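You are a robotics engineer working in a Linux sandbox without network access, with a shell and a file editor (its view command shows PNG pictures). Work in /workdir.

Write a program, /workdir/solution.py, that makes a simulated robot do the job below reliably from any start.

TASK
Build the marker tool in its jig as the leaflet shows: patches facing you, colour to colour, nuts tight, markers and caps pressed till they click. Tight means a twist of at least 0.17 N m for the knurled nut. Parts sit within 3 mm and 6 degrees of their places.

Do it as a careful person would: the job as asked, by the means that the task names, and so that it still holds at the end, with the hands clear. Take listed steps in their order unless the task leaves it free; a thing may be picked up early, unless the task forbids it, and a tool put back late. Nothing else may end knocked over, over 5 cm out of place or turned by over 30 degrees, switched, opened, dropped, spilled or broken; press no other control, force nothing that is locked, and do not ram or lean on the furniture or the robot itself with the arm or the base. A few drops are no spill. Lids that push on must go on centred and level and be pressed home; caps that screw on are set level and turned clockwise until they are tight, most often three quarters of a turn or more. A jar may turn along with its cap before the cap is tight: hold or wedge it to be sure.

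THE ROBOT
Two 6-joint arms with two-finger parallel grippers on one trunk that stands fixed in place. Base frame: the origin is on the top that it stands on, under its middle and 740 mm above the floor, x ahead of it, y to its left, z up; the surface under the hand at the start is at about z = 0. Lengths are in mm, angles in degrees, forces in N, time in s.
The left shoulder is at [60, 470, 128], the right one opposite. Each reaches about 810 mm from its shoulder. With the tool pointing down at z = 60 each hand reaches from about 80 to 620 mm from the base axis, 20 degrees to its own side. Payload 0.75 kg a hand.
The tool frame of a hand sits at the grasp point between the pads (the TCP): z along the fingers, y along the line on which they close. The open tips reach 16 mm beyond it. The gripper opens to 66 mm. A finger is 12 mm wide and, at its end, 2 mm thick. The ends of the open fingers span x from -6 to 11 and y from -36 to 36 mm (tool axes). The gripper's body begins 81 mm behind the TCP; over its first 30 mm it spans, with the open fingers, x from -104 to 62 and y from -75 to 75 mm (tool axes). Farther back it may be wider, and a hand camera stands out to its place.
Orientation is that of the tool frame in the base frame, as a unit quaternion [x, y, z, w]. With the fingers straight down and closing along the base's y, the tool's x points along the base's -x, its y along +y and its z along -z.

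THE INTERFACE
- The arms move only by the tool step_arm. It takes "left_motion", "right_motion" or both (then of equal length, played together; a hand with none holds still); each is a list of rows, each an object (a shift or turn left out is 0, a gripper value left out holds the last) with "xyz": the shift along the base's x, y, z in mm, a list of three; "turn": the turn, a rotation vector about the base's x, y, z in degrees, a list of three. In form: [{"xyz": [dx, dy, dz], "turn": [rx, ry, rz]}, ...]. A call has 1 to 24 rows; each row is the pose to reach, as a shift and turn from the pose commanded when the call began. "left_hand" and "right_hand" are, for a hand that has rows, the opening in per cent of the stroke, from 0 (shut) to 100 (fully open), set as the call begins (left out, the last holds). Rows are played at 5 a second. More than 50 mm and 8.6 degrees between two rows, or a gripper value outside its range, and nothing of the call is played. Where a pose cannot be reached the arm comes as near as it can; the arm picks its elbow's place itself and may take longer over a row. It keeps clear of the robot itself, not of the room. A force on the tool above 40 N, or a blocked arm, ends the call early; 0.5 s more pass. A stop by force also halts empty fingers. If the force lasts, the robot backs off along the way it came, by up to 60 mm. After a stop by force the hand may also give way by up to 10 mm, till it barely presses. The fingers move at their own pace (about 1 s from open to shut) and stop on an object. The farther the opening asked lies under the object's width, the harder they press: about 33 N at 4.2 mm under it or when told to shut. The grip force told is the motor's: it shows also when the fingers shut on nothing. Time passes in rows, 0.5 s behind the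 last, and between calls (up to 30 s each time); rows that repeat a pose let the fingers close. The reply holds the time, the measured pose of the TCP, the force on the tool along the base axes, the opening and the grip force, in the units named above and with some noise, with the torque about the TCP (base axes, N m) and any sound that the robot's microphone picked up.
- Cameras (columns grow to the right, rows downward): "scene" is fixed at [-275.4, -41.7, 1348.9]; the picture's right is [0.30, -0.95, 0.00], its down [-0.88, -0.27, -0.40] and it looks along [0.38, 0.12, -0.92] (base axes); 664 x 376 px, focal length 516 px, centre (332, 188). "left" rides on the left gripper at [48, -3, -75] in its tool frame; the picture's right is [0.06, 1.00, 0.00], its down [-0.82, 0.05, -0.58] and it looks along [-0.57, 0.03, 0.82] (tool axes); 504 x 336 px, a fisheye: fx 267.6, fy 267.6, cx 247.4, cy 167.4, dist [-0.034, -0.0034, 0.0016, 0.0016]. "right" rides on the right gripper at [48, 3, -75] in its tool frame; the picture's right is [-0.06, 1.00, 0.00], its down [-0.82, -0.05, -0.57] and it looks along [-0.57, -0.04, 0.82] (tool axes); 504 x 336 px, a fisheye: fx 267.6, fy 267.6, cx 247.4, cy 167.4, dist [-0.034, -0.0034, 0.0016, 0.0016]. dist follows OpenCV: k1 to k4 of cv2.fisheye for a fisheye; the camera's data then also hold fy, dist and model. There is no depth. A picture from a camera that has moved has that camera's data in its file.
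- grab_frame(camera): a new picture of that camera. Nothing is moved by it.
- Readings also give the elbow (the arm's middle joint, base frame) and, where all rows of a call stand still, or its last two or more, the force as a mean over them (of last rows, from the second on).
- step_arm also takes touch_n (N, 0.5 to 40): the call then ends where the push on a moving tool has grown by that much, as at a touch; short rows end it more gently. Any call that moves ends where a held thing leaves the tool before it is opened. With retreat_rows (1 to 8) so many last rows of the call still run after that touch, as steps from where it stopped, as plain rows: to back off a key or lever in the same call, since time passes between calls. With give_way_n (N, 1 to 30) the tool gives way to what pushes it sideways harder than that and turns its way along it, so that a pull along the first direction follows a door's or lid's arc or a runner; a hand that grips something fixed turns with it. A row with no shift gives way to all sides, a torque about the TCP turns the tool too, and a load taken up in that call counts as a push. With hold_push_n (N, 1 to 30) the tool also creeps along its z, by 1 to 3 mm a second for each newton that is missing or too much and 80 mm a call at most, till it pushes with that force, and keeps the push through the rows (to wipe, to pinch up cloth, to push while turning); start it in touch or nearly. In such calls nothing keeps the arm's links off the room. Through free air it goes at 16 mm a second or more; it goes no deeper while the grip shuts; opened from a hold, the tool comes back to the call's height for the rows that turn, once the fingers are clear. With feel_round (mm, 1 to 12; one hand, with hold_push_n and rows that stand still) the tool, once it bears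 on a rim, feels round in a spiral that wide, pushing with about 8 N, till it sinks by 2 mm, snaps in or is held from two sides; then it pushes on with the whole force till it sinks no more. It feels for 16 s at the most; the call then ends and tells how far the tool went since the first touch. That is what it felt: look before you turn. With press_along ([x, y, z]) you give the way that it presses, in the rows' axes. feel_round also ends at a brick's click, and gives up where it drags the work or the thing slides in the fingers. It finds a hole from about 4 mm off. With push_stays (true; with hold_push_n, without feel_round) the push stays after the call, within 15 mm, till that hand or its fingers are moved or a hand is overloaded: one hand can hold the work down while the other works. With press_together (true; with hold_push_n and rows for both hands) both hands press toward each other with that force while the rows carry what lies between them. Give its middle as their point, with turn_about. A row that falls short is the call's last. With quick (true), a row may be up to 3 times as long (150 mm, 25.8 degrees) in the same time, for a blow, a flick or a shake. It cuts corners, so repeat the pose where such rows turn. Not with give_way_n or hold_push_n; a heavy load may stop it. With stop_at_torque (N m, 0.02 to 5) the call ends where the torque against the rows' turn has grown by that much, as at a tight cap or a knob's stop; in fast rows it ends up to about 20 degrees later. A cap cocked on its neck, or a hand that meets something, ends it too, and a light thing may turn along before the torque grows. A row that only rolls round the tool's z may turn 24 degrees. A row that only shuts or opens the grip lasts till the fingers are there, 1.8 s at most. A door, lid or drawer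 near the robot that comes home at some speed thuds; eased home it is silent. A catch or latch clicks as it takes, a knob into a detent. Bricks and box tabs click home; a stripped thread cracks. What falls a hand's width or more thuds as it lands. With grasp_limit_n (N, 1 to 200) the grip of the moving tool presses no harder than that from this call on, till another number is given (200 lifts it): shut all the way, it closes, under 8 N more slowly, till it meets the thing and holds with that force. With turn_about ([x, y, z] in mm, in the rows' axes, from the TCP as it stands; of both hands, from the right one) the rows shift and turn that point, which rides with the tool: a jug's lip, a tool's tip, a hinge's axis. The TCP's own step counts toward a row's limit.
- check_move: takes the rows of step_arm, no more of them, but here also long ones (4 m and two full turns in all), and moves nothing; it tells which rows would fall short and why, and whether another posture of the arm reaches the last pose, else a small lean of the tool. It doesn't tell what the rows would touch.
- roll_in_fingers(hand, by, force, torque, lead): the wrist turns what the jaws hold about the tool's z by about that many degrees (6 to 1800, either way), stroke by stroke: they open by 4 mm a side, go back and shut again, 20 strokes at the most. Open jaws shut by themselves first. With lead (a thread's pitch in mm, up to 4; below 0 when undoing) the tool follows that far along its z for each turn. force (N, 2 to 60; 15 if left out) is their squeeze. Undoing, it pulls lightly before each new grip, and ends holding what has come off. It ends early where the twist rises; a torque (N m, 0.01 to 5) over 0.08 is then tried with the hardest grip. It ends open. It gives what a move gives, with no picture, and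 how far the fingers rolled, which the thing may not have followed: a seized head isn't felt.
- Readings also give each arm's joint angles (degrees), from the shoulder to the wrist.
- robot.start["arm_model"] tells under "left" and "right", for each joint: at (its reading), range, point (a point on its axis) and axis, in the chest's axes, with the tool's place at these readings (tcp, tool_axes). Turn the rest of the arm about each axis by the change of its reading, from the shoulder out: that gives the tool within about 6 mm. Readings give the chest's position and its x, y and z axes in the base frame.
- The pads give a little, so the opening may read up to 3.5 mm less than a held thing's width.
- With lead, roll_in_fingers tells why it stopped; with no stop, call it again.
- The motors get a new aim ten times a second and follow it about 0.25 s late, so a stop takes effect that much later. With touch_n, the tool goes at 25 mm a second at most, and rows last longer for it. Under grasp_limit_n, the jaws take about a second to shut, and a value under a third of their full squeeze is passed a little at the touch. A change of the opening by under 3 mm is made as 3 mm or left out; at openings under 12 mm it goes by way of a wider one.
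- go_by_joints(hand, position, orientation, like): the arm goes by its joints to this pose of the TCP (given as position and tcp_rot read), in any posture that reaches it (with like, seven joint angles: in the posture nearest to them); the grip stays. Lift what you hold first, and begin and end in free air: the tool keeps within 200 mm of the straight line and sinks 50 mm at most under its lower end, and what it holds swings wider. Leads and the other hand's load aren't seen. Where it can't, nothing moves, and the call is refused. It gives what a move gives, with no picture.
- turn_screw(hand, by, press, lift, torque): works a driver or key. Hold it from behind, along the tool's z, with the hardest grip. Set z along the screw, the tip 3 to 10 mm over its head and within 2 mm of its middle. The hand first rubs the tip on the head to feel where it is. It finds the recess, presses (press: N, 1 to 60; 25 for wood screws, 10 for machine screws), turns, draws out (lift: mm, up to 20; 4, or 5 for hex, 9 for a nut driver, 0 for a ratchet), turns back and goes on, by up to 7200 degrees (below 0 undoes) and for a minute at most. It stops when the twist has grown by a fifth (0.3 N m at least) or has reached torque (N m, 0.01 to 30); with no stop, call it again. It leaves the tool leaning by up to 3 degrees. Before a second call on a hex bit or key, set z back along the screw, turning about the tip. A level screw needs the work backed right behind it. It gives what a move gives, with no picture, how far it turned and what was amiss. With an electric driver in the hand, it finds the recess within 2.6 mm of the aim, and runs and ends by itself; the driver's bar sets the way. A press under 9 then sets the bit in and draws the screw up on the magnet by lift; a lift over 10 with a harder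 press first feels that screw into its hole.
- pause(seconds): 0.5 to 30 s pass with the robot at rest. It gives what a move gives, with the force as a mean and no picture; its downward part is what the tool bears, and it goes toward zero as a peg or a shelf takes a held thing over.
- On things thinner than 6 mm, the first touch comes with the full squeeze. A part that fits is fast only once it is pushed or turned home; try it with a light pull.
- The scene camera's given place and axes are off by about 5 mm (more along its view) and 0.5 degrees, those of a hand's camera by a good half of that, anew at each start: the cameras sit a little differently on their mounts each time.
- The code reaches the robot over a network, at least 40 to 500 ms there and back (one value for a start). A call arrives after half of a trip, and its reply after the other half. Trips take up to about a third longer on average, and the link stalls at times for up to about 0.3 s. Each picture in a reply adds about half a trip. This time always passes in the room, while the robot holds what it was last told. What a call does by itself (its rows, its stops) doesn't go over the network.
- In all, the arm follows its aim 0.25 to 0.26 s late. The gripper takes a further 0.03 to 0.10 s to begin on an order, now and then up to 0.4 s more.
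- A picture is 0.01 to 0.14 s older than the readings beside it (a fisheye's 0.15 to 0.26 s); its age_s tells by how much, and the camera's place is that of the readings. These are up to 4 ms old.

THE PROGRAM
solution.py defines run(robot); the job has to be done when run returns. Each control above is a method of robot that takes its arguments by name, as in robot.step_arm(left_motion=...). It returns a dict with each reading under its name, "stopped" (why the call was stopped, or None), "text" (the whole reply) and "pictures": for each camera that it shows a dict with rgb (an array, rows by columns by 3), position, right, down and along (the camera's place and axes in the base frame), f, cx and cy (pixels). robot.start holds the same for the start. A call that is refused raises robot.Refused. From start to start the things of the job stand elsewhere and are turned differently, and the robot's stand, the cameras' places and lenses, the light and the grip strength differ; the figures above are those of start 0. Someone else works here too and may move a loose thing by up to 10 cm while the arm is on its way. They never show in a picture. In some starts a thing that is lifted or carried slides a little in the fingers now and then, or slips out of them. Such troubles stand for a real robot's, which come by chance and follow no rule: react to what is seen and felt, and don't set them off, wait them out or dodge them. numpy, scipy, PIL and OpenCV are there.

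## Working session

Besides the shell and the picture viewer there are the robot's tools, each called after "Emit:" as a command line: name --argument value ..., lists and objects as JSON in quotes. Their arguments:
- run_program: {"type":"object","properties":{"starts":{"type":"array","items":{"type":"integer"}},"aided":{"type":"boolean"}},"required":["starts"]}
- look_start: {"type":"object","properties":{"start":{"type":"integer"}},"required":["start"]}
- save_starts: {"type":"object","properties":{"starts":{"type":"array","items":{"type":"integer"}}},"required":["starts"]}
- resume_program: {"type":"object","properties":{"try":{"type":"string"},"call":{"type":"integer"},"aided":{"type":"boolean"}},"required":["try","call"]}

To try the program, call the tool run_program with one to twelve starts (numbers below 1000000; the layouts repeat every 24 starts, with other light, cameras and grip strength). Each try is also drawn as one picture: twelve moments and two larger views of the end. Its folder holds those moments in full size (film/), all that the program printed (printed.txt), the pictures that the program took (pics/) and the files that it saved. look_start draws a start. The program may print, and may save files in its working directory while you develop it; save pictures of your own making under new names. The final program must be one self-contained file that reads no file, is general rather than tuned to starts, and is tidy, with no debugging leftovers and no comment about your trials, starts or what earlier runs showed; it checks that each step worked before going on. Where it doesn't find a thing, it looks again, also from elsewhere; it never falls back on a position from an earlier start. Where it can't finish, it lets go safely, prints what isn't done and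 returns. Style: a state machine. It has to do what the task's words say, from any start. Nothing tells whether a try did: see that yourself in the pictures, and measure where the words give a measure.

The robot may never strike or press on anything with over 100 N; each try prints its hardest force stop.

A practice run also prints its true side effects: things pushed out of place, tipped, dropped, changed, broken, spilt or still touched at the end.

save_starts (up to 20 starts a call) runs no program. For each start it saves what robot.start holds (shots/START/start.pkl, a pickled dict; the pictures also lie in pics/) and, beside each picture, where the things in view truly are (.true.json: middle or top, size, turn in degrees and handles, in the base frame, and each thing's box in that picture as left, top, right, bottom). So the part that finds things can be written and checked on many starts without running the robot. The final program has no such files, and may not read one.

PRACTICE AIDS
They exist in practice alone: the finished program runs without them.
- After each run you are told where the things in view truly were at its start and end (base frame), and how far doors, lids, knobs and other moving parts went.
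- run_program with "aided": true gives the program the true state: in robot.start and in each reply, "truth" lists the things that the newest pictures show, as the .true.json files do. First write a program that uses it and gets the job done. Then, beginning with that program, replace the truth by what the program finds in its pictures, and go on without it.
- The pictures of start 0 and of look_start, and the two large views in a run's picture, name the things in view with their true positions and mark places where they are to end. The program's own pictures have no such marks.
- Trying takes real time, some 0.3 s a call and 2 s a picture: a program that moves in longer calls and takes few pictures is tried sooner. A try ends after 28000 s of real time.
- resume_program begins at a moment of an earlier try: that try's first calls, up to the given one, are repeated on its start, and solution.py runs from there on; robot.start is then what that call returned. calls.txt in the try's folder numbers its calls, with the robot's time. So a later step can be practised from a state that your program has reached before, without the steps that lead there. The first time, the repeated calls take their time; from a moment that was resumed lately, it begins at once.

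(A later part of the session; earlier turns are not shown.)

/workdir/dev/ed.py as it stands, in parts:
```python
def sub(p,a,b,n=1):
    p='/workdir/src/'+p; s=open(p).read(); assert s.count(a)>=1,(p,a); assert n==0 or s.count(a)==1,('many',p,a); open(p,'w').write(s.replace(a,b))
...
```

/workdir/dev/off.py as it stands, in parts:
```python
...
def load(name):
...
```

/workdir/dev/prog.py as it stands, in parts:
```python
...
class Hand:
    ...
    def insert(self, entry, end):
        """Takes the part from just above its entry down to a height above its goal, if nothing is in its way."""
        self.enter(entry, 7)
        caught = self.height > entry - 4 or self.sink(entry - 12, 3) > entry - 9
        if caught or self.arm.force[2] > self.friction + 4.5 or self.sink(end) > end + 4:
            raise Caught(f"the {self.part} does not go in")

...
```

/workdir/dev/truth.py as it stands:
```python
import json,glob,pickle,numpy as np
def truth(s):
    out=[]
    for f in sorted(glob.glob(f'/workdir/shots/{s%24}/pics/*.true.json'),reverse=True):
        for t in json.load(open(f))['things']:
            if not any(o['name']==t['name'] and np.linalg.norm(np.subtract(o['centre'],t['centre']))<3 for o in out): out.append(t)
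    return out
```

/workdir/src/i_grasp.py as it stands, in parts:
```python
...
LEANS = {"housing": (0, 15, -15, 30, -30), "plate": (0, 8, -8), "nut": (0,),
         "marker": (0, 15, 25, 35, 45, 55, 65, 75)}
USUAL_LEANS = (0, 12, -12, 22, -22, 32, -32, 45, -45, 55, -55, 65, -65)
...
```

```bash
cd /workdir; cat src/k_cell.py; cat dev/dry.py dev/build.py dev/final.py dev/harness.py dev/x12.py dev/brief.sh
```

```text
# ------------------------------------------------------------------ the cell

PARK = {"left": (300, 470, 260), "right": (300, -470, 260)}
# Place of the tool, heading of the camera, lean and its heading.
SURVEY = {
    "left": [((190, 270, 200), -15, -20, -5), ((180, 140, 210), 0, -25, -20), ((190, 260, 210), 25, 20, -155),
             ((350, 110, 180), 70, 25, -110), ((420, 470, 210), 155, -25, 170), ((340, 420, 210), 25, -25, 30),
             ((260, 440, 220), 15, -20, 0), ((410, 460, 190), 25, 30, -145), ((220, 430, 180), -45, 0, 0),
             ((170, 80, 210), 125, 30, -35), ((390, 280, 210), 165, 20, -20), ((410, 490, 250), -170, 30, 20)],
    "right": [((390, -110, 230), -65, 20, 100), ((390, -40, 200), -35, 25, 130), ((160, 30, 200), 5, 20, 160),
              ((170, -110, 220), 95, -20, 90), ((310, -100, 190), 95, -20, 85), ((320, -180, 190), 100, 5, -55),
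              ((350, -170, 200), 160, 20, -35), ((410, -100, 230), -180, 30, -25)],
}


class Cell:
    """The two arms in their room, and what they have found there."""

    def __init__(self, robot):
        self.robot, self.room = robot, Room()
        self.left, self.right = self.arms = [Arm(self, side) for side in ("left", "right")]
        self.views, self.combings, self.clicks = [], 0, 0
        self.jig = None

    def call(self, name, **arguments):
        reply = getattr(self.robot, name)(**arguments)
        if reply.get("heard"): print("  HEARD", reply["heard"])  # DEV
        self.clicks += any(word in str(reply.get("heard")) for word in ("snap", "click"))
        if "left_position" in reply:
            for arm in self.arms:
                arm.take(reply)
                if arm.load is not None:
                    arm.load.T = arm.T @ arm.hold
        return reply

    def picture(self, arm):
        return View(arm, self.call("grab_frame", camera=arm.side)["pictures"][arm.side])

    def travel(self, arm, q, rest=2, width=None):
        """Goes to joint readings through free air, after the other arm has made room."""
        for other in self.arms:
            if other is not arm and q is not None:
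                self.park(other)
        self.go(arm, q, rest, width)

    def park(self, arm):
        if norm(arm.T[:3, 3] - PARK[arm.side]) > 40:
            self.go(arm, reachable(arm, pose(PARK[arm.side], tool_turn(0))), 0)

    def go(self, arm, q, rest, width=None):
        """The fingers narrow before the way, and widen after it."""
        if width is not None and width < arm.width - 2:
            arm.grip(width, 4)
        way = None if q is None else self.room.way(arm, q, arm.width)
        if way is None:
            raise Trouble(f"the {arm.side} arm has no free way")
        arm.follow(way, rest=rest)
        if width is not None and width > arm.width + 2:
            arm.grip(width, 4)

    def look_from(self, arm, q):
        self.travel(arm, q, width=66 if arm.load is None else None)
        return self.picture(arm)

    def arm_for(self, point):
        return self.left if point[1] > -30 else self.right

    def look_at(self, point, looks, far=150.0, skip=(), slant=5):
        """Views of a point along about the given headings."""
        arm, views = self.arm_for(point), []
        for look in looks:
            q = viewpoint(self.room, arm, point, look, far, skip, slant)
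            if q is not None and self.room.way(arm, q, 66, False) is not None:
                views.append(self.look_from(arm, q))
        return views

    def look_over(self):
        """Views of the whole bench, with both hands."""
        views = []
        for arm in self.arms:
            for point, *turns in SURVEY[arm.side]:
                for lift in (0, 50):
                    q = reachable(arm, pose(point + lift * EZ, tool_turn(*turns)))
                    if q is not None and self.room.clearance(arm, q, 66) > 5 and self.room.way(arm, q, 66, False) is not None:
                        views.append(self.look_from(arm, q))
                        break
        return views

    def comb(self):
        """Closer views of the whole bench, from other sides each time."""
        self.combings += 1
        views = []
        for row, y in enumerate(range(540, -240, -130)):
            for column, x in enumerate((150, 310, 470)[::1 - 2 * (row % 2)]):
                point = np.array([x, y, 0.0])
                swing = wrap(100 * (row + column) + 70 * self.combings, 240)
                views += self.look_at(point, [azimuth(point - self.arm_for(point).shoulder) + swing], 240, self.room.things)
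        return views

    def add(self, kind, T, colour=None, shape=None):
        self.room.things.append(Thing(kind, shape or SHAPES[kind], T, colour))
        return self.room.things[-1]

    def survey(self):
        """Looks over the bench with both hands, calibrates the arms and finds the large things."""
        room = self.room
        guess = self.add("leaflet", pose((455, 200, 0), about(1, 30)), shape=Shape([(0, 10, -260, 260, 0, 330)]))
        try:
            self.views = self.look_over()
        finally:
            room.things.remove(guess)
        points = calibrate(self.arms, self.views)
        for arm in self.arms:
            balance_colours(arm, self.views)
        jig, share = find_big("jig", Chart(self.views, (80, 420, 0, 400)), [], yaws=range(78, 103, 3))
        if share < 0.4:
            raise Trouble("the jig was not found")
        for arm in self.arms:
            arm.fix[14] -= jig[2, 3]
        for view in self.views:
            view.set_pose(shifted(view.T, -jig[2, 3] * EZ))
        self.jig = self.add("jig", flat_pose(*jig[:2, 3], 0, yaw_of(jig) - 180))
        bench = self.jig.T @ flat_pose(0, 0, 0, 90)
        room.wall = place(bench, (0, 436, 0))[1]
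        self.add("other kit", bench, shape=Shape([(-60, 215, -900, -405, 0, 80), (250, 420, -900, -535, 0, 260)]))
        room.things.append(find_leaflet(bench, points - jig[2, 3] * EZ, self.views, room.standing()))
        chart = Chart(self.views, step=2.5)
        for kind, yaws in (("marker rack", range(-150, -30, 4)), ("plate rack", range(-150, -30, 4))):
            T, share = find_big(kind, chart, room.standing(), yaws=yaws)
            if share > 0.35:
                self.add(kind, T)

    def drift(self, view):
        """The small motion from the surveyed jig to the one in a view: what the arm's calibration leaves there."""
        jig = self.jig
        T, share = fit_edges(jig.shape, jig.T, [view], (1, 1, 0.6, 0.1, 0.1, 0.2), self.room.standing(jig), (6, 4, 3, 2, 1, 1))
        return T @ inverse(jig.T) if share > 0.4 else pose()

    @property
    def holes(self):
        return [t.T @ pose((x, 0, 8.5)) for t in self.room.things if t.kind == "marker rack" for x in (-52, 0, 52)]

    def fill_rack(self, markers):
        """Takes markers that did not show to stand in the rack's other holes, till a closer look tells."""
        free = [T for T in self.holes if all(m.T is None or norm(m.T - T) > 5 for m in markers)]
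        for marker, T in zip([m for m in markers if m.T is None], free):
            marker.T = T

    def detect(self, lost, views, bounds=BENCH, blanks=()):
        """Looks for lost parts in the views, the plainest kinds first. Blanks are places known to be empty."""
        room, fine, coarse = self.room, Chart(views, bounds, 2.0), Chart(views, bounds, 3.0)
        of = lambda *kinds: [part for part in lost if part.kind in kinds and part.T is None]
        for part in lost:
            part.T = None
        for part in of("housing"):
            T, share = find_big("housing", fine, room.standing(), yaws=range(0, 180, 4))
            if share > 0.4:
                others = room.standing()
                part.T = max((T, T @ flat_pose(0, 0, 0, 180)), key=lambda T: patches_match(T, views, others))
        for part in of("plate"):
            T, share = find_big("plate", fine, room.standing(), (16.0, 0.0), range(0, 180, 4))
            part.T = T if share > 0.4 else None
        for part in of("marker"):
            shown = [colour_shown(part, T, views, room.standing()) for T in self.holes]
            part.T = self.holes[np.argmax(shown)] if max(shown, default=0) > 0.3 else None
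        if of("nut"):
            for part, (found, likeness) in zip(of("nut"), find_nuts(fine, room.standing())):
                part.T = found.T if likeness > 0.5 else None
        for colour, *sought in [(colour, "plunger", "cap", "marker") for colour in COLOURS] + [(None, "spring"), (None, "nut")]:
            wanted = [part for part in of(*sought) if part.colour == colour]
            kinds = sorted({part.kind for part in wanted})
            readings = find_blobs(coarse, kinds, colour, room.standing(), 5 if colour else 10) if wanted else []
            for found, contrast in readings:
                part = next((part for part in wanted if part.kind == found.kind and part.T is None), None)
                if part is not None and contrast > 0.4 and all(norm(found.middle - p) > 15 for p in blanks):
                    part.T = found.T
from off import *
from truth import truth
import io,contextlib
prog._keep=lambda *a:None; prog._STOP=lambda *a:False
JIGS=pickle.load(open('/workdir/dev/jigs.pkl','rb'))
def make(n,flip=0):
    S=pickle.load(open(f'/workdir/shots/{n}/start.pkl','rb')); job=Job(types.SimpleNamespace(start=S)); c=job.cell; room=c.room; TR=truth(n)
    c.jig=c.add('jig',JIGS[n] if n!=2 else flat_pose(270,215,0,-90)); bench=c.jig.T@flat_pose(0,0,0,90); room.wall=place(bench,(0,436,0))[1]
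    c.add("other kit", bench, shape=Shape([(-60, 215, -900, -405, 0, 80), (250, 420, -900, -535, 0, 260)]))
    room.things.append(Thing("leaflet", Shape([(0, 160, -216, 216, 0, 305), (-12, 0, -216, 216, -14, 8)]), bench@pose((248,0,0),about(1,30))))
    of=lambda name:[t for t in TR if t['name']==name]
    M=np.array([of(k+' marker')[0]['centre'] for k in COLOURS]); M=M[np.argsort(-M[:,1])]; c.add('marker rack',flat_pose(*M[:,:2].mean(0),0,azimuth(M[2]-M[0])))
    p=of('retaining plate')[0]; c.add('plate rack',flat_pose(*p['centre'][:2],0,wrap(p['yaw']+90,180)-90))
    names={'housing':'tool housing','plate':'retaining plate','spring':'coil spring','nut':'knurled nut','cap':'marker cap'}
    for s in job.steps:
        P=s.part; L=of(((P.colour+' ') if P.colour else '')+names.get(P.kind,P.kind))
        if not L: s.done=True; continue
        t=L[0]; TR.remove(t); x,y,z=t['centre']
        if t['tilt']>45: P.T=lying_pose(P.shape,np.array([x,y,0.]),t['yaw']+(90 if t['foot_top_z'][1]-t['foot_top_z'][0]>18 and P.kind=='cap' else 0)+180*flip); P.T[2,3]=max(z,7.6)
        else: P.T=flat_pose(x,y,max(t['foot_top_z'][0],0),t['yaw'])
    return job
AX=90
def dry(n,flip=0):
    job=make(n,flip); c=job.cell; out=[]; t0=time.time(); log=[]
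    for a in c.arms: a.q=reachable(a,pose(PARK[a.side],tool_turn(0)))
    for k in range(40):
        if job.choose()==job.finish: break
        P=job.part; at=P.middle.round().astype(int).tolist()
        try:
            with contextlib.redirect_stdout(io.StringIO()): nxt=job.plan()
        except Trouble:
            out.append(f'FAIL {P} {at} {"lying %.0f"%azimuth(P.axis) if is_lying(P.T) else ""}'); job.step.done=True; P.T=job.goal if P.kind!='spring' else None
            if P.kind=='housing': P.T=c.jig.T@pose(SEAT*EZ)
            continue
        if nxt==job.choose: out.append(f'putoff {P}'); continue
        pl=job.hand.plan; arm=pl.arm; H=pl.grasp.hold; tool=pl.source@inverse(H); note=''
        q=reachable(arm,backed(tool,HOVER))
        if c.room.way(arm,q,pl.opening) is None: note+=' NOWAY1'
        arm.q=reachable(arm,shifted(tool,GRIPS[P.kind][3]*EZ)); arm.load=P; arm.hold=H; P.T=arm.T@H
        q=reachable(arm,shifted(pl.target,(50 if job.aside else FITS[P.kind].rise)*EZ)@inverse(H))
        if c.room.way(arm,q,pl.grasp.width) is None: note+=' NOWAY2'
        arm.load=None; P.T=pl.target; arm.q=reachable(arm,backed(pl.target@inverse(H),HOVER))
        if arm is c.right: arm.q=reachable(arm,pose(PARK['right'],tool_turn(0)))
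        lean=angle_between(H[:3,2],-EZ); log.append((P.kind,job.aside,pl))
        if job.aside or note or pl.cost>15: out.append(f'{P}{at} {arm.side[0]}{">aside" if job.aside else ""}{"(end)" if pl.grasp.width>GRIPS[P.kind][0] else ""} c{pl.cost:.0f} l{lean:.0f}{note}')
        if not job.aside:
            job.step.done=True
            if P.kind=='spring': P.T=None
    print(n,flip,'%.0fs'%(time.time()-t0),'; '.join(out),flush=True); return log
if __name__=='__main__':
    for a in sys.argv[1:]:
        for flip in (0,1): dry(int(a),flip)
import sys,glob
src=''.join(open(f).read() for f in sorted(glob.glob('/workdir/src/*.py')))
extra=''.join(open('/workdir/dev/'+f).read() for f in sys.argv[1:])
open('/workdir/solution.py','w').write(src+'\n'+extra+open('/workdir/dev/harness.py').read())
compile(open('/workdir/solution.py').read(),'s','exec')
import glob,re
src=''.join(open(f).read() for f in sorted(glob.glob('/workdir/src/*.py')))
out=''.join(l for l in src.splitlines(True) if not l.rstrip().endswith('# DEV'))
open('/workdir/solution.py','w').write(out); compile(out,'s','exec'); print(len(out.splitlines()),'lines')


# ---- development harness
import pickle as _pk, time as _tm, threading as _th, os as _os, sys as _sys, faulthandler as _fh, traceback as _tb, io as _io
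np.set_printoptions(suppress=True,precision=2,linewidth=170)
class _Rec:
    def __init__(s,robot):
        s._r=robot; s.start=robot.start; s.Refused=robot.Refused; s.log=[]; s.truth=robot.start.get('truth'); s.first=0; s.cell=None; s.time=0
    def __getattr__(s,name):
        if name.startswith('_'): raise AttributeError(name)
        def f(**k):
            r=getattr(s._r,name)(**k); s.truth=r.get('truth',s.truth); s.time=r.get('time_s',s.time); d=dict(r)
            if s.cell is not None: d['_arms']=[dict(aim_q=a.aim_q.copy(),fix=a.fix.copy(),hold=a.hold,load=str(a.load)) for a in s.cell.arms]
            s.log.append((name,k,d)); return r
        return f
    def save(s):
        _pk.dump(dict(start=s.start,log=s.log,first=s.first),open('log.pkl','wb'))
class _P(_pk.Pickler):
    def persistent_id(s,o):
        if isinstance(o,_Rec): return 'robot'
        if isinstance(o,Shape):
            for k,v in SHAPES.items():
                if v is o: return 'shape:'+k
        if isinstance(o,dict) and any(isinstance(k,tuple) or k in('open','chroma') for k in o) and all(isinstance(v,(np.ndarray,tuple)) for v in o.values()): return 'cache'
        if isinstance(o,type) and o.__module__==Thing.__module__: return 'class:'+o.__name__
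class _U(_pk.Unpickler):
    def persistent_load(s,k):
        return s.robot if k=='robot' else {} if k=='cache' else SHAPES[k[6:]] if k.startswith('shape:') else globals()[k[6:]]
def _keep(R,obj,note=''):
    n=R.first+len(R.log); _P(open('state%d.pkl'%n,'wb')).dump(obj); print('[%d t=%.0f] %s'%(n,R.time,note))
def _restore(R,run,n):
    u=_U(open('/workdir/runs/%s/state%d.pkl'%(run,n),'rb')); u.robot=R; R.first=n; o=u.load()
    c=o[0] if isinstance(o,tuple) else getattr(o,'cell',o); R.cell=c
    for a in c.arms:
        a.astray=bool(np.any(a.astray)); was=a.read[:3,3]; a.take(R.start)
        if norm(was-a.read[:3,3])>3: print('REPLAY DIVERGED',a.side,was,a.read[:3,3]); a.forget_aim()
    return o
_run0=run
def run(robot):
    R=_Rec(robot); t0=_tm.time()
    def dog():
        _tm.sleep(_LIMIT); print('WATCHDOG'); _sys.stdout.flush(); _fh.dump_traceback(); R.save(); _os._exit(3)
    _th.Thread(target=dog,daemon=True).start()
    try: _run0(R)
    except Exception: print(_tb.format_exc()[-1500:])
    finally:
        R.save(); print('real %.0f s cpu %.0f s'%(_tm.time()-t0,_tm.process_time()))
_LIMIT=2400
def _STOP(job,where=None): return False
def run(robot):
    job=Job(robot); robot.cell=job.cell; job.run()
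#!/bin/bash
grep -vE "^  (hold|anchor|aligned|roll|nut|tighten|pick|sink|press|HEARD snap|grip)" /workdir/runs/$1*/printed.txt | cut -c1-200
```

```bash
cd /workdir; cat dev/off.py dev/caps.py dev/ed.py; cat src/e_fit.py; python3 - <<'E'
import sys; sys.path.insert(0,'dev')
from off import *
H=pickle.load(open('dev/holds.pkl','rb')); print(type(H),len(H)); print([type(x) for x in H[0]] if isinstance(H,list) else H.keys())
C=pickle.load(open('dev/captries.pkl','rb')); print(type(C),len(C)); print(C[0].keys() if isinstance(C[0],dict) else [type(x) for x in C[0]])
E
```

```text
import sys,pickle,glob,time,types
import numpy as np
np.set_printoptions(suppress=True,precision=2,linewidth=170)
SRC=''.join(open(f).read() for f in sorted(glob.glob('/workdir/src/*.py')))
import os; open('/workdir/dev/prog.%d'%os.getpid(),'w').write(SRC); os.replace('/workdir/dev/prog.%d'%os.getpid(),'/workdir/dev/prog.py'); sys.path.insert(0,'/workdir/dev'); sys.dont_write_bytecode=True
import prog; from prog import *
def load(name):
    D=pickle.load(open(f'/workdir/runs/{name}/log.pkl','rb'))
    cell=types.SimpleNamespace(robot=types.SimpleNamespace(start=D['start']))
    arms=[Arm(cell,h) for h in('left','right')]; views=[]
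    for n,(c,k,r) in enumerate(D['log']):
        if 'left_position' in r:
            for a in arms: a.take(r)
        if c=='grab_frame' and k['camera']!='scene':
            v=View(arms[k['camera']=='right'],r['pictures'][k['camera']]); v.call=n+1; v.truth=r.get('truth'); views.append(v)
    return arms,views,D
def sheet(ims,cols,f='/workdir/v/a.png'):
    w=max(i.shape[1] for i in ims);h=max(i.shape[0] for i in ims); M=np.zeros((h*((len(ims)+cols-1)//cols),w*cols,3),np.uint8)
    for k,i in enumerate(ims): M[(k//cols)*h:(k//cols)*h+i.shape[0],(k%cols)*w:(k%cols)*w+i.shape[1]]=i if i.ndim==3 else i[...,None]
    cv2.imwrite(f,M[...,::-1])
def ortho(views,o,ex,ey,w,h,s=5,mincos=0.5,grid=10,gain=1.6):
    o,ex,ey=map(lambda a:np.array(a,float),(o,ex,ey)); n=np.cross(ex,ey)
    u,v=np.meshgrid((np.arange(int(w*s))+.5)/s-w/2,h/2-(np.arange(int(h*s))+.5)/s); P=o+u[...,None]*ex+v[...,None]*ey
    L=[sample(V.rgb,V.project(P),cv2.INTER_CUBIC) for V in views if unit(V.eye-o)@n>mincos]
    A=(255*np.clip(np.median(L,0)*gain/255,0,1)**0.75).astype(np.uint8)
    for x in np.arange(-(w//2//grid)*grid,w/2,grid):
        for y in np.arange(-(h//2//grid)*grid,h/2,grid): cv2.circle(A,(int((x+w/2)*s),int((h/2-y)*s)),1+int(x==0 and y==0),(255,255,0) if x and y else (255,0,0),-1)
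    return A
def load19():
    arms,views,D=load('009_start19'); fixes,Ts=pickle.load(open('/workdir/dev/c19.pkl','rb'))
    for a,f in zip(arms,fixes): a.fix[:]=f
    for v in views: v.locate()
    for v,T in zip(views,Ts): v.set_pose(T)
    return arms,views,D
def crop(v,p,r=45,s=4,gain=1.7):
    u=v.project(p) if len(p)==3 else np.array(p); M=np.array([[-s,0,(r+u[0])*s],[0,-s,(r+u[1])*s]])
    A=cv2.warpAffine(v.rgb,M,(2*r*s,2*r*s),flags=cv2.INTER_CUBIC)
    return (255*np.clip(A*gain/255,0,1)**0.75).astype(np.uint8),M
import os
def cal(name,n=None):
    arms,views,D=load(name); f=f'/workdir/runs/{name}/cal.pkl'; views=views[:n]
    if not os.path.exists(f):
        use=[a for a in arms if any(v.arm is a for v in views)]
        pts=calibrate(use,views); pickle.dump(([a.fix for a in arms],[v.T for v in views],pts),open(f,'wb'))
    fixes,Ts,pts=pickle.load(open(f,'rb'))
    for a,x in zip(arms,fixes): a.fix[:]=x
    for v,T in zip(views,Ts): v.locate(); v.set_pose(T)
    return arms,views,pts
RUNS=['010_start%d'%s for s in(29,32,41,47,33,36)]
def big(r): return [Thing(k,SHAPES[k],T) for k,T in pickle.load(open(f'/workdir/runs/{r}/big.pkl','rb'))]
def to_mine(r):
    from truth import truth
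    TR=truth(int(r.split('start')[1])); B={t.kind:t for t in big(r)}
    a=np.array([[t for t in TR if t['name'].endswith(n)][0]['centre'][:2] for n in('housing','plate','orange marker')]); b=np.array([B[k].T[:2,3] for k in('housing','plate','marker rack')])
    A,Bc=a-a.mean(0),b-b.mean(0); th=np.arctan2((A[:,0]*Bc[:,1]-A[:,1]*Bc[:,0]).sum(),(A*Bc).sum()); R=about(2,np.degrees(th))
    T=pose(np.r_[b.mean(0),0]-R@np.r_[a.mean(0),0],R)
    for t in TR: t['p']=place(T,t['centre'])
    return TR
import pickle as _pk
class _U(_pk.Unpickler):
    def persistent_load(s,k):
        return None if k=='robot' else {} if k=='cache' else SHAPES[k[6:]] if k.startswith('shape:') else getattr(prog,k[6:])
def state(run,n): return _U(open('/workdir/runs/%s/state%d.pkl'%(run,n),'rb')).load()
def log(run): return pickle.load(open(f'/workdir/runs/{run}/log.pkl','rb'))
def trace(run,a=0,b=None,side='left'):
    D=log(run); L=Linkage(side); k0=side=='right'; G=D['log']
    for i,(n,k,r) in list(enumerate(G))[a:b]:
        if side+'_position' not in r or n=='grab_frame': print(D['first']+i+1,n); continue
        T=pose(r[side+'_position'],Rotation.from_quat(r[side+'_tcp_rot']).as_matrix()); q=L.refine(np.delete(np.array(r[side+'_joint angles'],float),2),T)
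        aim=G[min(i+1,len(G)-1)][2]['_arms'][k0]['aim_q']; L.fix=r['_arms'][k0]['fix']
        print(D['first']+i+1,n[:4],len(k.get(side+'_motion',[])),L.tool(q)[:3,3],'d',twist_between(T,L.nominal(aim)).round(1),'dq',aim-q,'F',np.array(r.get(side+'_mean force',r[side+'_force'])),r[side+'_width'],r['stopped'] or '')
def pics(run,calls=None):
    D=log(run); return [list(r['pictures'].values())[0]['rgb'] for i,(n,k,r) in enumerate(D['log']) if n=='grab_frame' and (calls is None or D['first']+i+1 in calls)]
def bright(i,g=1.7): return (255*np.clip(i*g/255,0,1)**0.75).astype(np.uint8)
def plot(curves,w=420,h=320,title=''):
    A=np.full((h,w,3),255,np.uint8); al=np.vstack([np.c_[x,y] for x,y in curves]); lo,hi=al.min(0),al.max(0); hi=np.maximum(hi,lo+1e-6)
    f=lambda p:np.c_[20+(p[:,0]-lo[0])/(hi[0]-lo[0])*(w-40),h-20-(p[:,1]-lo[1])/(hi[1]-lo[1])*(h-50)].astype(np.int32)
    for k,(x,y) in enumerate(curves):
        P=f(np.c_[x,y]); col=[(200,0,0),(0,130,0),(0,0,220),(200,120,0),(150,0,150),(0,150,150)][k%6]; cv2.polylines(A,[P],False,col,1,cv2.LINE_AA)
        for p in P: cv2.circle(A,tuple(map(int,p)),2,col,-1)
    cv2.putText(A,'%s x %.2f..%.2f y %.2f..%.2f'%(title,lo[0],hi[0],lo[1],hi[1]),(5,15),0,0.45,(0,0,0),1,cv2.LINE_AA); return A
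def views_of(run,c):
    """views of a run's pictures, by call number, with the calibration of cell c"""
    D=log(run); out={}
    for i,(n,k,r) in enumerate(D['log']):
        if 'left_position' in r:
            for a in c.arms: a.take(r)
        if n=='grab_frame': out[D['first']+i+1]=View(c.arms[k['camera']=='right'],r['pictures'][k['camera']])
    return out
def drawn(v,th,r=45,s=4,gain=1.7,T=None):
    T=th.T if T is None else T; A,M=crop(v,place(T,th.shape.middle),r,s,gain)
    for u in edge_samples(v,th.shape,T,spacing=2.5)[1]: cv2.circle(A,tuple(int(x) for x in M@np.r_[u,1]),1,(255,0,0),-1)
    return A
import sys; sys.path.insert(0,'/workdir/dev')
from off import *
import re
def cap_tries(run):
    """per try: part, marker, views (2), hold, tool at entry, outcome"""
    D=log(run); G=D['log']; states=sorted(int(re.findall(r'state(\d+)',f)[0]) for f in glob.glob(f'/workdir/runs/{run}/state*.pkl'))
    job=state(run,states[-1]); c=job.cell; V=views_of(run,c); out=[]
    txt=open(f'/workdir/runs/{run}/printed.txt').read().split('\n'); res=[];cur=None
    for i,l in enumerate(txt):
        if 'cost' in l and not l.startswith(' '): cur=l.split(' left')[0]
        if l.startswith('  enter') and 'cap' in cur:
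            v=np.array(re.search(r'\[(.*?)\]',l).group(1).split(),float); nxt=[m for m in txt[i+1:i+5]]
            ok=not any(m.startswith('trouble: the') and 'go in' in m for m in nxt[:3])
            res.append((cur,ok,v))
    pics=[n for n in sorted(V) if 'cap' in G[n-1][2].get('_arms',[{'load':''}])[0]['load'] and V[n].arm is c.left]
    k=0; pair=[]
    for n in pics:
        name=G[n-1][2]['_arms'][0]['load']; hold=G[n][2]['_arms'][0]['hold']; P=V[n].tool@hold
        if P[2,3]<150 or is_lying(P): continue
        pair.append(n)
        if len(pair)==2:
            mk=[s.part for s in job.steps if str(s.part)==name.replace('cap','marker')][0]
            # the call that swings in: first with > 5 rows after the second picture
            m=next((j for j in range(n+1,min(n+14,len(G))) if len(G[j-1][1].get('left_motion',[]))>4),None)
            if m is None or k>=len(res): break
            c.left.take(G[m-2][2] if 'left_position' in G[m-2][2] and G[m-2][0]!='grab_frame' else G[m-3][2]); T0=c.left.T
            out.append(dict(run=run,name=name,calls=pair,views=[V[p] for p in pair],hold=hold,marker=mk,T0=T0,ok=res[k][1],enter=res[k][2],cell=c,m=m)); k+=1; pair=[]
    return out
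def others_of(t): return [x for x in t['cell'].room.standing(t['marker']) if x.kind!='cap']
def sub(p,a,b,n=1):
    p='/workdir/src/'+p; s=open(p).read(); assert s.count(a)>=1,(p,a); assert n==0 or s.count(a)==1,('many',p,a); open(p,'w').write(s.replace(a,b))
def between(p,a,b,new):
    p='/workdir/src/'+p; s=open(p).read(); i=s.index(a); j=s.index(b,i+1) if b else len(s); open(p,'w').write(s[:i]+new+s[j:])


# ------------------------------------------------------------- fitting edges

def open_mask(view):
    """The pixels that show neither the fingers nor the lens's rim."""
    if "open" not in view.cache:
        mask = view.lens_mask().astype(np.uint8)
        back = inverse(view.arm.true_mount())
        for finger in finger_points(view.width, np.linspace(16, -68, 20), (0, 0.5, 1)):
            uv = view.pixels(place(back, finger))
            for a in range(19):
                cv2.fillConvexPoly(mask, cv2.convexHull(np.vstack([uv[a::20], uv[a + 1::20]]).astype(np.int32)), 0)
        view.cache["open"] = cv2.erode(mask, np.ones((7, 7)), borderType=cv2.BORDER_CONSTANT, borderValue=0)
    return view.cache["open"]


def in_sight(view, points, others=(), margin=1.0):
    """Where points show in a view, and which of them nothing hides."""
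    uv = view.project(points)
    seen = sample(open_mask(view), uv, cv2.INTER_NEAREST) > 0
    for other in others:
        if seen.any() and lies_between(other, view.eye, points[seen]):
            seen[seen] = ~other.hides(view.eye, points[seen], margin)
    return uv, seen


def lies_between(thing, eye, points):
    reach, to = points - eye, thing.middle - eye
    along = np.clip(reach @ to / (reach ** 2).sum(1), 0, 1)
    return ((reach * along[:, None] - to) ** 2).sum(1).min() < (thing.shape.radius + 3) ** 2


def edge_map(view):
    """How strong an edge each pixel has, in units of the grain, as a vector of twice its direction."""
    if "edges" not in view.cache:
        rgb = view.rgb.astype(np.float32)
        grey = rgb.mean(2, keepdims=True)
        image = cv2.GaussianBlur(grey + 1.6 * (rgb - grey), (0, 0), 0.7)
        gx, gy = cv2.Scharr(image, -1, 1, 0), cv2.Scharr(image, -1, 0, 1)
        field = np.dstack([(gx * gx - gy * gy).sum(2), 2 * (gx * gy).sum(2)])
        grain = np.percentile(np.hypot(field[..., 0], field[..., 1])[open_mask(view) > 0], 35)
        view.cache["edges"] = field / np.float32(grain)
    return view.cache["edges"]


def edge_samples(view, shape, T, others=(), spacing=2.5):
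    """A shape's visible edge points: where they are, where they show, and the normals there."""
    eye = place(inverse(T), view.eye)
    edges = shape.seen_edges(eye, max(1, int(spacing * norm(eye - shape.middle) / view.f / EDGE_STEP)))
    points = place(T, edges[:, :3])
    uv, seen = in_sight(view, points, others)
    points, uv = points[seen], uv[seen]
    along = view.project(points + 0.1 * edges[seen, 3:] @ T[:3, :3].T) - uv
    long = np.hypot(*along.T) > 0.03 * view.f / norm(eye - shape.middle)
    return points[long], uv[long], unit(along[long, ::-1] * (1, -1))


def across(field, uv, normals):
    """The strength of the edges at uv that lie across the normals."""
    values = sample(field, uv)
    nx, ny = normals[..., 0], normals[..., 1]
    return values[..., 0] * (nx * nx - ny * ny) + values[..., 1] * 2 * nx * ny


def nearest_edges(view, uv, normals, reach):
    """For each sample, the distance along its normal to the likeliest edge, and how clear that is."""
    steps = np.arange(-math.ceil(2 * reach) - 2, math.ceil(2 * reach) + 3.0)
    places = uv[:, None] + steps[:, None] * normals[:, None]
    along = normals[:, None, ::-1] * (1.0, -1.0)
    strength = np.maximum(sum(across(edge_map(view), places + k * along, normals[:, None]) for k in (-1, 0, 1)) / 3, 0)
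    strength = np.sqrt(strength) * sample(open_mask(view), places, cv2.INTER_NEAREST)
    before, here, after = strength[:, :-2], strength[:, 1:-1], strength[:, 2:]
    peak = (here >= before) & (here > after)
    offset = steps[1:-1] + np.clip(0.5 * (after - before) / np.maximum(2 * here - before - after, 1e-6), -0.5, 0.5)
    clear = peak * here ** 2 / (here ** 2 + 10) * (0.5 + 0.5 * here / (here.max(1, keepdims=True) + 1e-6))
    best = (np.arange(len(uv)), (clear * np.exp(-0.5 * (offset / reach) ** 2)).argmax(1))
    return offset[best], clear[best]


def fit_edges(shape, T, views, spread, others=(), reaches=(4, 3, 2, 1.5, 1, 1), axes=None, about=None):
    """Moves a shape from T until its edges lie on those of the views.

    spread is how far T may be off: shift and turn about the given axes.
    Returns the pose, and the share of its edges that were found.
    """
    axes = np.kron(np.eye(2), np.eye(3) if axes is None else axes)
    about = place(T, shape.middle if about is None else about)
    first, moved, share = T, np.zeros(6), 0.0
    for reach in reaches:
        A, b = np.diag(np.asarray(spread, float) ** -2), -moved / np.square(spread)
        found = count = 0
        for view in views:
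            points, uv, normals = edge_samples(view, shape, T, others)
            if len(points) < 4:
                continue
            offset, clear = nearest_edges(view, uv, normals, reach)
            shift = np.stack([((view.project(points + 0.01 * e) - uv) * normals).sum(1) * 100 for e in np.eye(3)], 1)
            J = np.c_[shift, np.radians(np.cross(points - about - axes[:3, :3] @ moved[:3], shift))] @ axes
            weight = clear / (1 + (offset / reach) ** 2) ** 2
            weight *= 2 / reach / (1 + weight.sum() / 150)
            A += J.T @ (J * weight[:, None])
            b += J.T @ (weight * offset)
            found, count = found + (clear * np.exp(-0.5 * (offset / 0.9) ** 2)).sum(), count + len(points)
        moved += np.linalg.solve(A, b)
        T, share = twisted(first, axes @ moved, about), found / (count + 10)
    return T, share
<class 'list'> 391
[<class 'str'>, <class 'str'>, <class 'str'>, <class 'str'>, <class 'str'>, <class 'str'>, <class 'str'>]
<class 'list'> 50
dict_keys(['run', 'name', 'calls', 'views', 'hold', 'marker', 'T0', 'ok', 'enter', 'm', 'others', 'drift', 'jig'])
```

```bash
cd /workdir; cp -r src /workdir/v/src_061; python3 - <<'E'
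import sys; sys.path.insert(0,'dev')
from ed import *
sub('i_grasp.py','''         "marker": (0, 15, 25, 35, 45, 55, 65, 75)}''','''         "marker": (0, 15, 25, 35, 45, 55, 65, 75), "cap": (0, 12, 22, 32, 45, 55, 65)}''')
E
python3 - <<'E'
import sys; sys.path.insert(0,'/workdir/dev')
from off import *
H=pickle.load(open('/workdir/dev/holds.pkl','rb')); print(H[0]); 
E
(cd dev; timeout 560 python3 dry.py 0 1 2 3 4 5 6 7 8 9 10 11 > /tmp/dryA.out 2>&1 & timeout 560 python3 dry.py 12 13 14 15 16 17 18 19 20 21 22 23 > /tmp/dryB.out 2>&1; wait); cat /tmp/dryA.out /tmp/dryB.out | cut -c1-420
```

```text
{'run': '049_start132', 'n': 77, 'name': 'housing', 'view': <prog.View object at 0x7fad8ea33620>, 'taken': array([[-1.  ,  0.  , -0.01,  3.89],
       [ 0.  ,  1.  , -0.  ,  0.13],
       [ 0.01, -0.  , -1.  , 74.54],
       [ 0.  ,  0.  ,  0.  ,  1.  ]]), 'cnt': 1, 'used': array([[-1.  ,  0.  , -0.  ,  4.34],
       [ 0.  ,  1.  ,  0.  , -0.2 ],
       [ 0.  ,  0.  , -1.  , 74.21],
       [ 0.  ,  0.  ,  0.  ,  1.  ]])}
0 0 34s purple cap[212, 181, 18] l>aside c6 l80; nut[238, -160, 8] r>aside c4 l10; nut[366, -189, 8] r>aside c5 l0; teal cap[62, -86, 8] r>aside c6 l80; orange cap[153, 15, 8] l>aside c4 l100
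0 1 33s purple cap[212, 181, 18] l>aside c8 l90; nut[238, -160, 8] r>aside c4 l10; nut[366, -189, 8] r>aside c5 l0; teal cap[62, -86, 8] r>aside c7 l110; orange cap[153, 15, 8] l>aside c5 l90
1 0 26s teal cap[277, 179, 18] l>aside c6 l90; nut[439, -31, 8] r>aside c4 l10; nut[489, -46, 8] r>aside c6 l20; purple marker[353, -135, 69] l c16 l55; purple cap[358, 53, 8] l>aside c5 l80; orange cap[131, -10, 8] r>aside c5 l100; orange cap[140, 0, 7] l c16 l65
1 1 27s teal cap[277, 179, 18] l>aside c7 l90; nut[439, -31, 8] r>aside c4 l10; nut[489, -46, 8] r>aside c6 l20; purple marker[353, -135, 69] l c16 l55; purple cap[358, 53, 8] l>aside c6 l100; orange cap[131, -10, 8] r>aside c4 l80; orange cap[140, 0, 7] l c16 l65
2 0 24s nut[430, -145, 8] r>aside c6 l0; purple cap[308, 66, 8] l>aside(end) c6 l90
2 1 26s nut[430, -145, 8] r>aside c6 l0; teal cap[105, 3, 8] l>aside(end) c8 l90; purple cap[308, 66, 8] l>aside(end) c7 l90; orange cap[258, -62, 8] r>aside c4 l90
3 0 30s orange cap[272, 186, 18] l>aside(end) c10 l90; nut[414, 3, 8] l>aside c5 l20; teal cap[164, 208, 8] l>aside c5 l100; purple cap[377, 111, 8] l>aside c4 l100; orange cap[140, 0, 7] l c15 l65
3 1 20s orange cap[272, 186, 18] l>aside(end) c8 l90; nut[414, 3, 8] l>aside c5 l20; orange cap[140, 0, 7] l c15 l65
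4 0 27s spring[258, 173, 25] l>aside c4 l0; purple marker[249, -191, 69] l c15 l45; teal cap[506, -104, 8] r>aside c6 l80; teal cap[120, 0, 7] l c15 l55; purple cap[301, -153, 8] r>aside c6 l80; purple cap[120, 0, 7] l c15 l55
4 1 31s spring[258, 173, 25] l>aside c4 l0; purple marker[249, -191, 69] l c15 l45; teal cap[506, -104, 8] r>aside(end) c11 l90; teal cap[120, 0, 7] l c15 l55; purple cap[301, -153, 8] r>aside(end) c15 l90; purple cap[120, 0, 7] l c15 l55; orange cap[369, -83, 8] r>aside c6 l70
5 0 28s spring[226, 123, 25] l>aside c6 l10; nut[429, -107, 8] r>aside c5 l10; teal cap[124, 57, 8] l>aside c4 l90; orange cap[274, -157, 13] r>aside c6 l80; orange cap[140, -20, 7] l c16 l65
5 1 34s spring[226, 123, 25] l>aside c6 l10; nut[429, -107, 8] r>aside c5 l10; teal cap[124, 57, 8] l>aside c4 l90; purple cap[158, 177, 8] l>aside c11 l120; orange cap[274, -157, 13] r>aside c6 l100; orange cap[140, -20, 7] l c16 l65
6 0 17s purple marker[420, -120, 69] l c16 l55; teal cap[72, 124, 8] l>aside c6 l100; orange cap[231, 2, 8] l>aside c3 l90
6 1 14s purple marker[420, -120, 69] l c16 l55; purple cap[166, -76, 8] r>aside c4 l90; orange cap[231, 2, 8] l>aside c5 l90
7 0 21s teal cap[305, 271, 18] l>aside(end) c9 l90; nut[496, -118, 8] r>aside c4 l0; purple cap[196, 272, 8] l>aside(end) c8 l90; orange cap[123, 119, 8] l c16 l65
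7 1 16s teal cap[305, 271, 18] l>aside(end) c9 l90; nut[496, -118, 8] r>aside c4 l0; orange cap[123, 119, 8] l>aside c4 l90
8 0 27s spring[272, 200, 25] l>aside c5 l10; spring[226, 222, 25] l>aside c4 l0; teal cap[451, -27, 8] r>aside c10 l100; teal cap[120, -60, 7] l c16 l65; purple cap[470, 205, 8] l>aside(end) c7 l90; orange cap[181, 12, 8] l>aside c4 l100
8 1 36s spring[272, 200, 25] l>aside c5 l10; spring[226, 222, 25] l>aside c4 l0; teal cap[451, -27, 8] r>aside c10 l80; purple cap[470, 205, 8] l>aside c4 l100; orange cap[181, 12, 8] l>aside c4 l90
9 0 34s spring[210, 297, 10] l>aside(end) c7 l90; spring[380, 200, 10] l c15 l45; nut[283, 119, 8] l>aside c8 l30; teal cap[331, 51, 8] l>aside c4 l90; purple cap[483, -212, 8] r>aside c5 l80; purple cap[160, -20, 7] l c16 l65; orange cap[122, -114, 8] r>aside c4 l90
9 1 34s spring[210, 297, 10] l>aside(end) c7 l90; spring[380, 200, 10] l c15 l45; nut[283, 119, 8] l>aside c8 l30; teal cap[331, 51, 8] l>aside c4 l100; purple cap[483, -212, 8] r>aside c10 l90; purple cap[160, -20, 7] l c16 l65
12 0 26s spring[228, 206, 25] l>aside c5 l10; nut[430, -106, 8] r>aside c4 l0; nut[489, -152, 8] r>aside c3 l0; purple marker[326, -168, 69] l c16 l55; teal cap[117, -127, 8] r>aside c4 l90; teal cap[140, -20, 7] l c16 l65; purple cap[417, 80, 8] l>aside c4 l90; orange cap[298, -175, 16] r>aside(end) c10 l90; orange cap[140, -20, 7] l c16 l65
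12 1 33s spring[228, 206, 25] l>aside c5 l10; nut[430, -106, 8] r>aside c4 l0; nut[489, -152, 8] r>aside c3 l0; purple marker[326, -168, 69] l c16 l55; teal cap[117, -127, 8] r>aside c4 l90; teal cap[140, -20, 7] l c16 l65; orange cap[298, -175, 16] r>aside(end) c10 l90; orange cap[140, -20, 7] l c16 l65
13 0 29s purple cap[278, 135, 18] l>aside c15 l100; nut[193, -238, 8] r>aside c5 l10; nut[410, -77, 8] r>aside c4 l10; teal cap[443, 168, 8] l>aside c4 l90; orange cap[456, -89, 8] l c15 l55
13 1 27s purple cap[278, 135, 18] l>aside c6 l80; nut[193, -238, 8] r>aside c5 l10; nut[410, -77, 8] r>aside c4 l10; teal cap[443, 168, 8] l>aside c4 l90; orange cap[456, -89, 8] r>aside c4 l90; orange cap[140, 0, 7] l c16 l65
14 0 35s spring[121, 363, 15] l>aside c17 l20; nut[577, -105, 8] r>aside c5 l20; purple cap[457, 310, 8] l c17 l65; orange cap[40, 93, 8] l>aside(end) c8 l90
14 1 32s spring[121, 363, 15] l>aside c17 l20; nut[577, -105, 8] r>aside c5 l20; teal cap[461, -16, 8] r>aside(end) c6 l90; purple cap[457, 310, 8] l>aside c4 l100
15 0 26s spring[221, 246, 25] l>aside c5 l10; nut[466, -69, 8] r>aside c5 l10; teal cap[91, 148, 8] l>aside c4 l90; purple cap[196, -62, 8] r>aside c5 l80; orange cap[170, 11, 8] l c17 l65
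15 1 32s spring[221, 246, 25] l>aside c5 l10; nut[466, -69, 8] r>aside c5 l10; orange cap[170, 11, 8] l c17 l65
16 0 32s spring[188, 485, 10] l>aside(end) c19 l90; nut[248, 77, 8] l>aside c6 l20; teal cap[473, 57, 8] l>aside(end) c11 l90; orange cap[230, -169, 8] r>aside(end) c11 l90; orange cap[140, 0, 7] l c16 l65
16 1 29s spring[188, 485, 10] l>aside(end) c19 l90; nut[248, 77, 8] l>aside c6 l20; teal cap[473, 57, 8] l>aside(end) c9 l90; purple cap[416, 94, 8] l>aside c4 l90; orange cap[230, -169, 8] r>aside(end) c10 l90; orange cap[140, 0, 7] l c16 l65
17 0 30s spring[236, 223, 25] l>aside c4 l0; spring[321, 592, 10] l c23 l45; teal cap[363, 140, 8] l>aside c5 l100; purple cap[394, -153, 8] r>aside c21 l70
17 1 25s spring[236, 223, 25] l>aside c4 l0; spring[321, 592, 10] l c23 l45; purple cap[394, -153, 8] r>aside c23 l110; purple cap[160, 0, 7] l c17 l65
18 0 21s spring[308, 319, 10] l c16 l55; teal cap[245, 27, 8] l>aside c4 l90; purple cap[172, 59, 8] l>aside c5 l100; orange cap[267, -132, 8] r>aside c5 l90
18 1 22s spring[308, 319, 10] l c16 l55; teal cap[245, 27, 8] l>aside c4 l90; purple cap[172, 59, 8] l>aside c4 l90; orange cap[267, -132, 8] r>aside c5 l90
19 0 26s spring[193, 495, 10] l>aside(end) c9 l90; nut[229, -99, 8] r>aside c4 l0; teal cap[165, 100, 8] l>aside c4 l100; orange cap[372, 76, 8] l>aside c4 l90
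19 1 32s spring[193, 495, 10] l>aside(end) c9 l90; nut[229, -99, 8] r>aside c4 l0; purple cap[107, 155, 8] l>aside c4 l90; orange cap[372, 76, 8] l>aside c5 l100
20 0 55s spring[175, 538, 15] l>aside c22 l50; nut[402, -121, 8] r>aside c5 l10; teal cap[135, 8, 8] l>aside c5 l90; orange cap[77, -12, 8] r>aside(end) c9 l90; orange cap[140, -20, 7] l c16 l65
```

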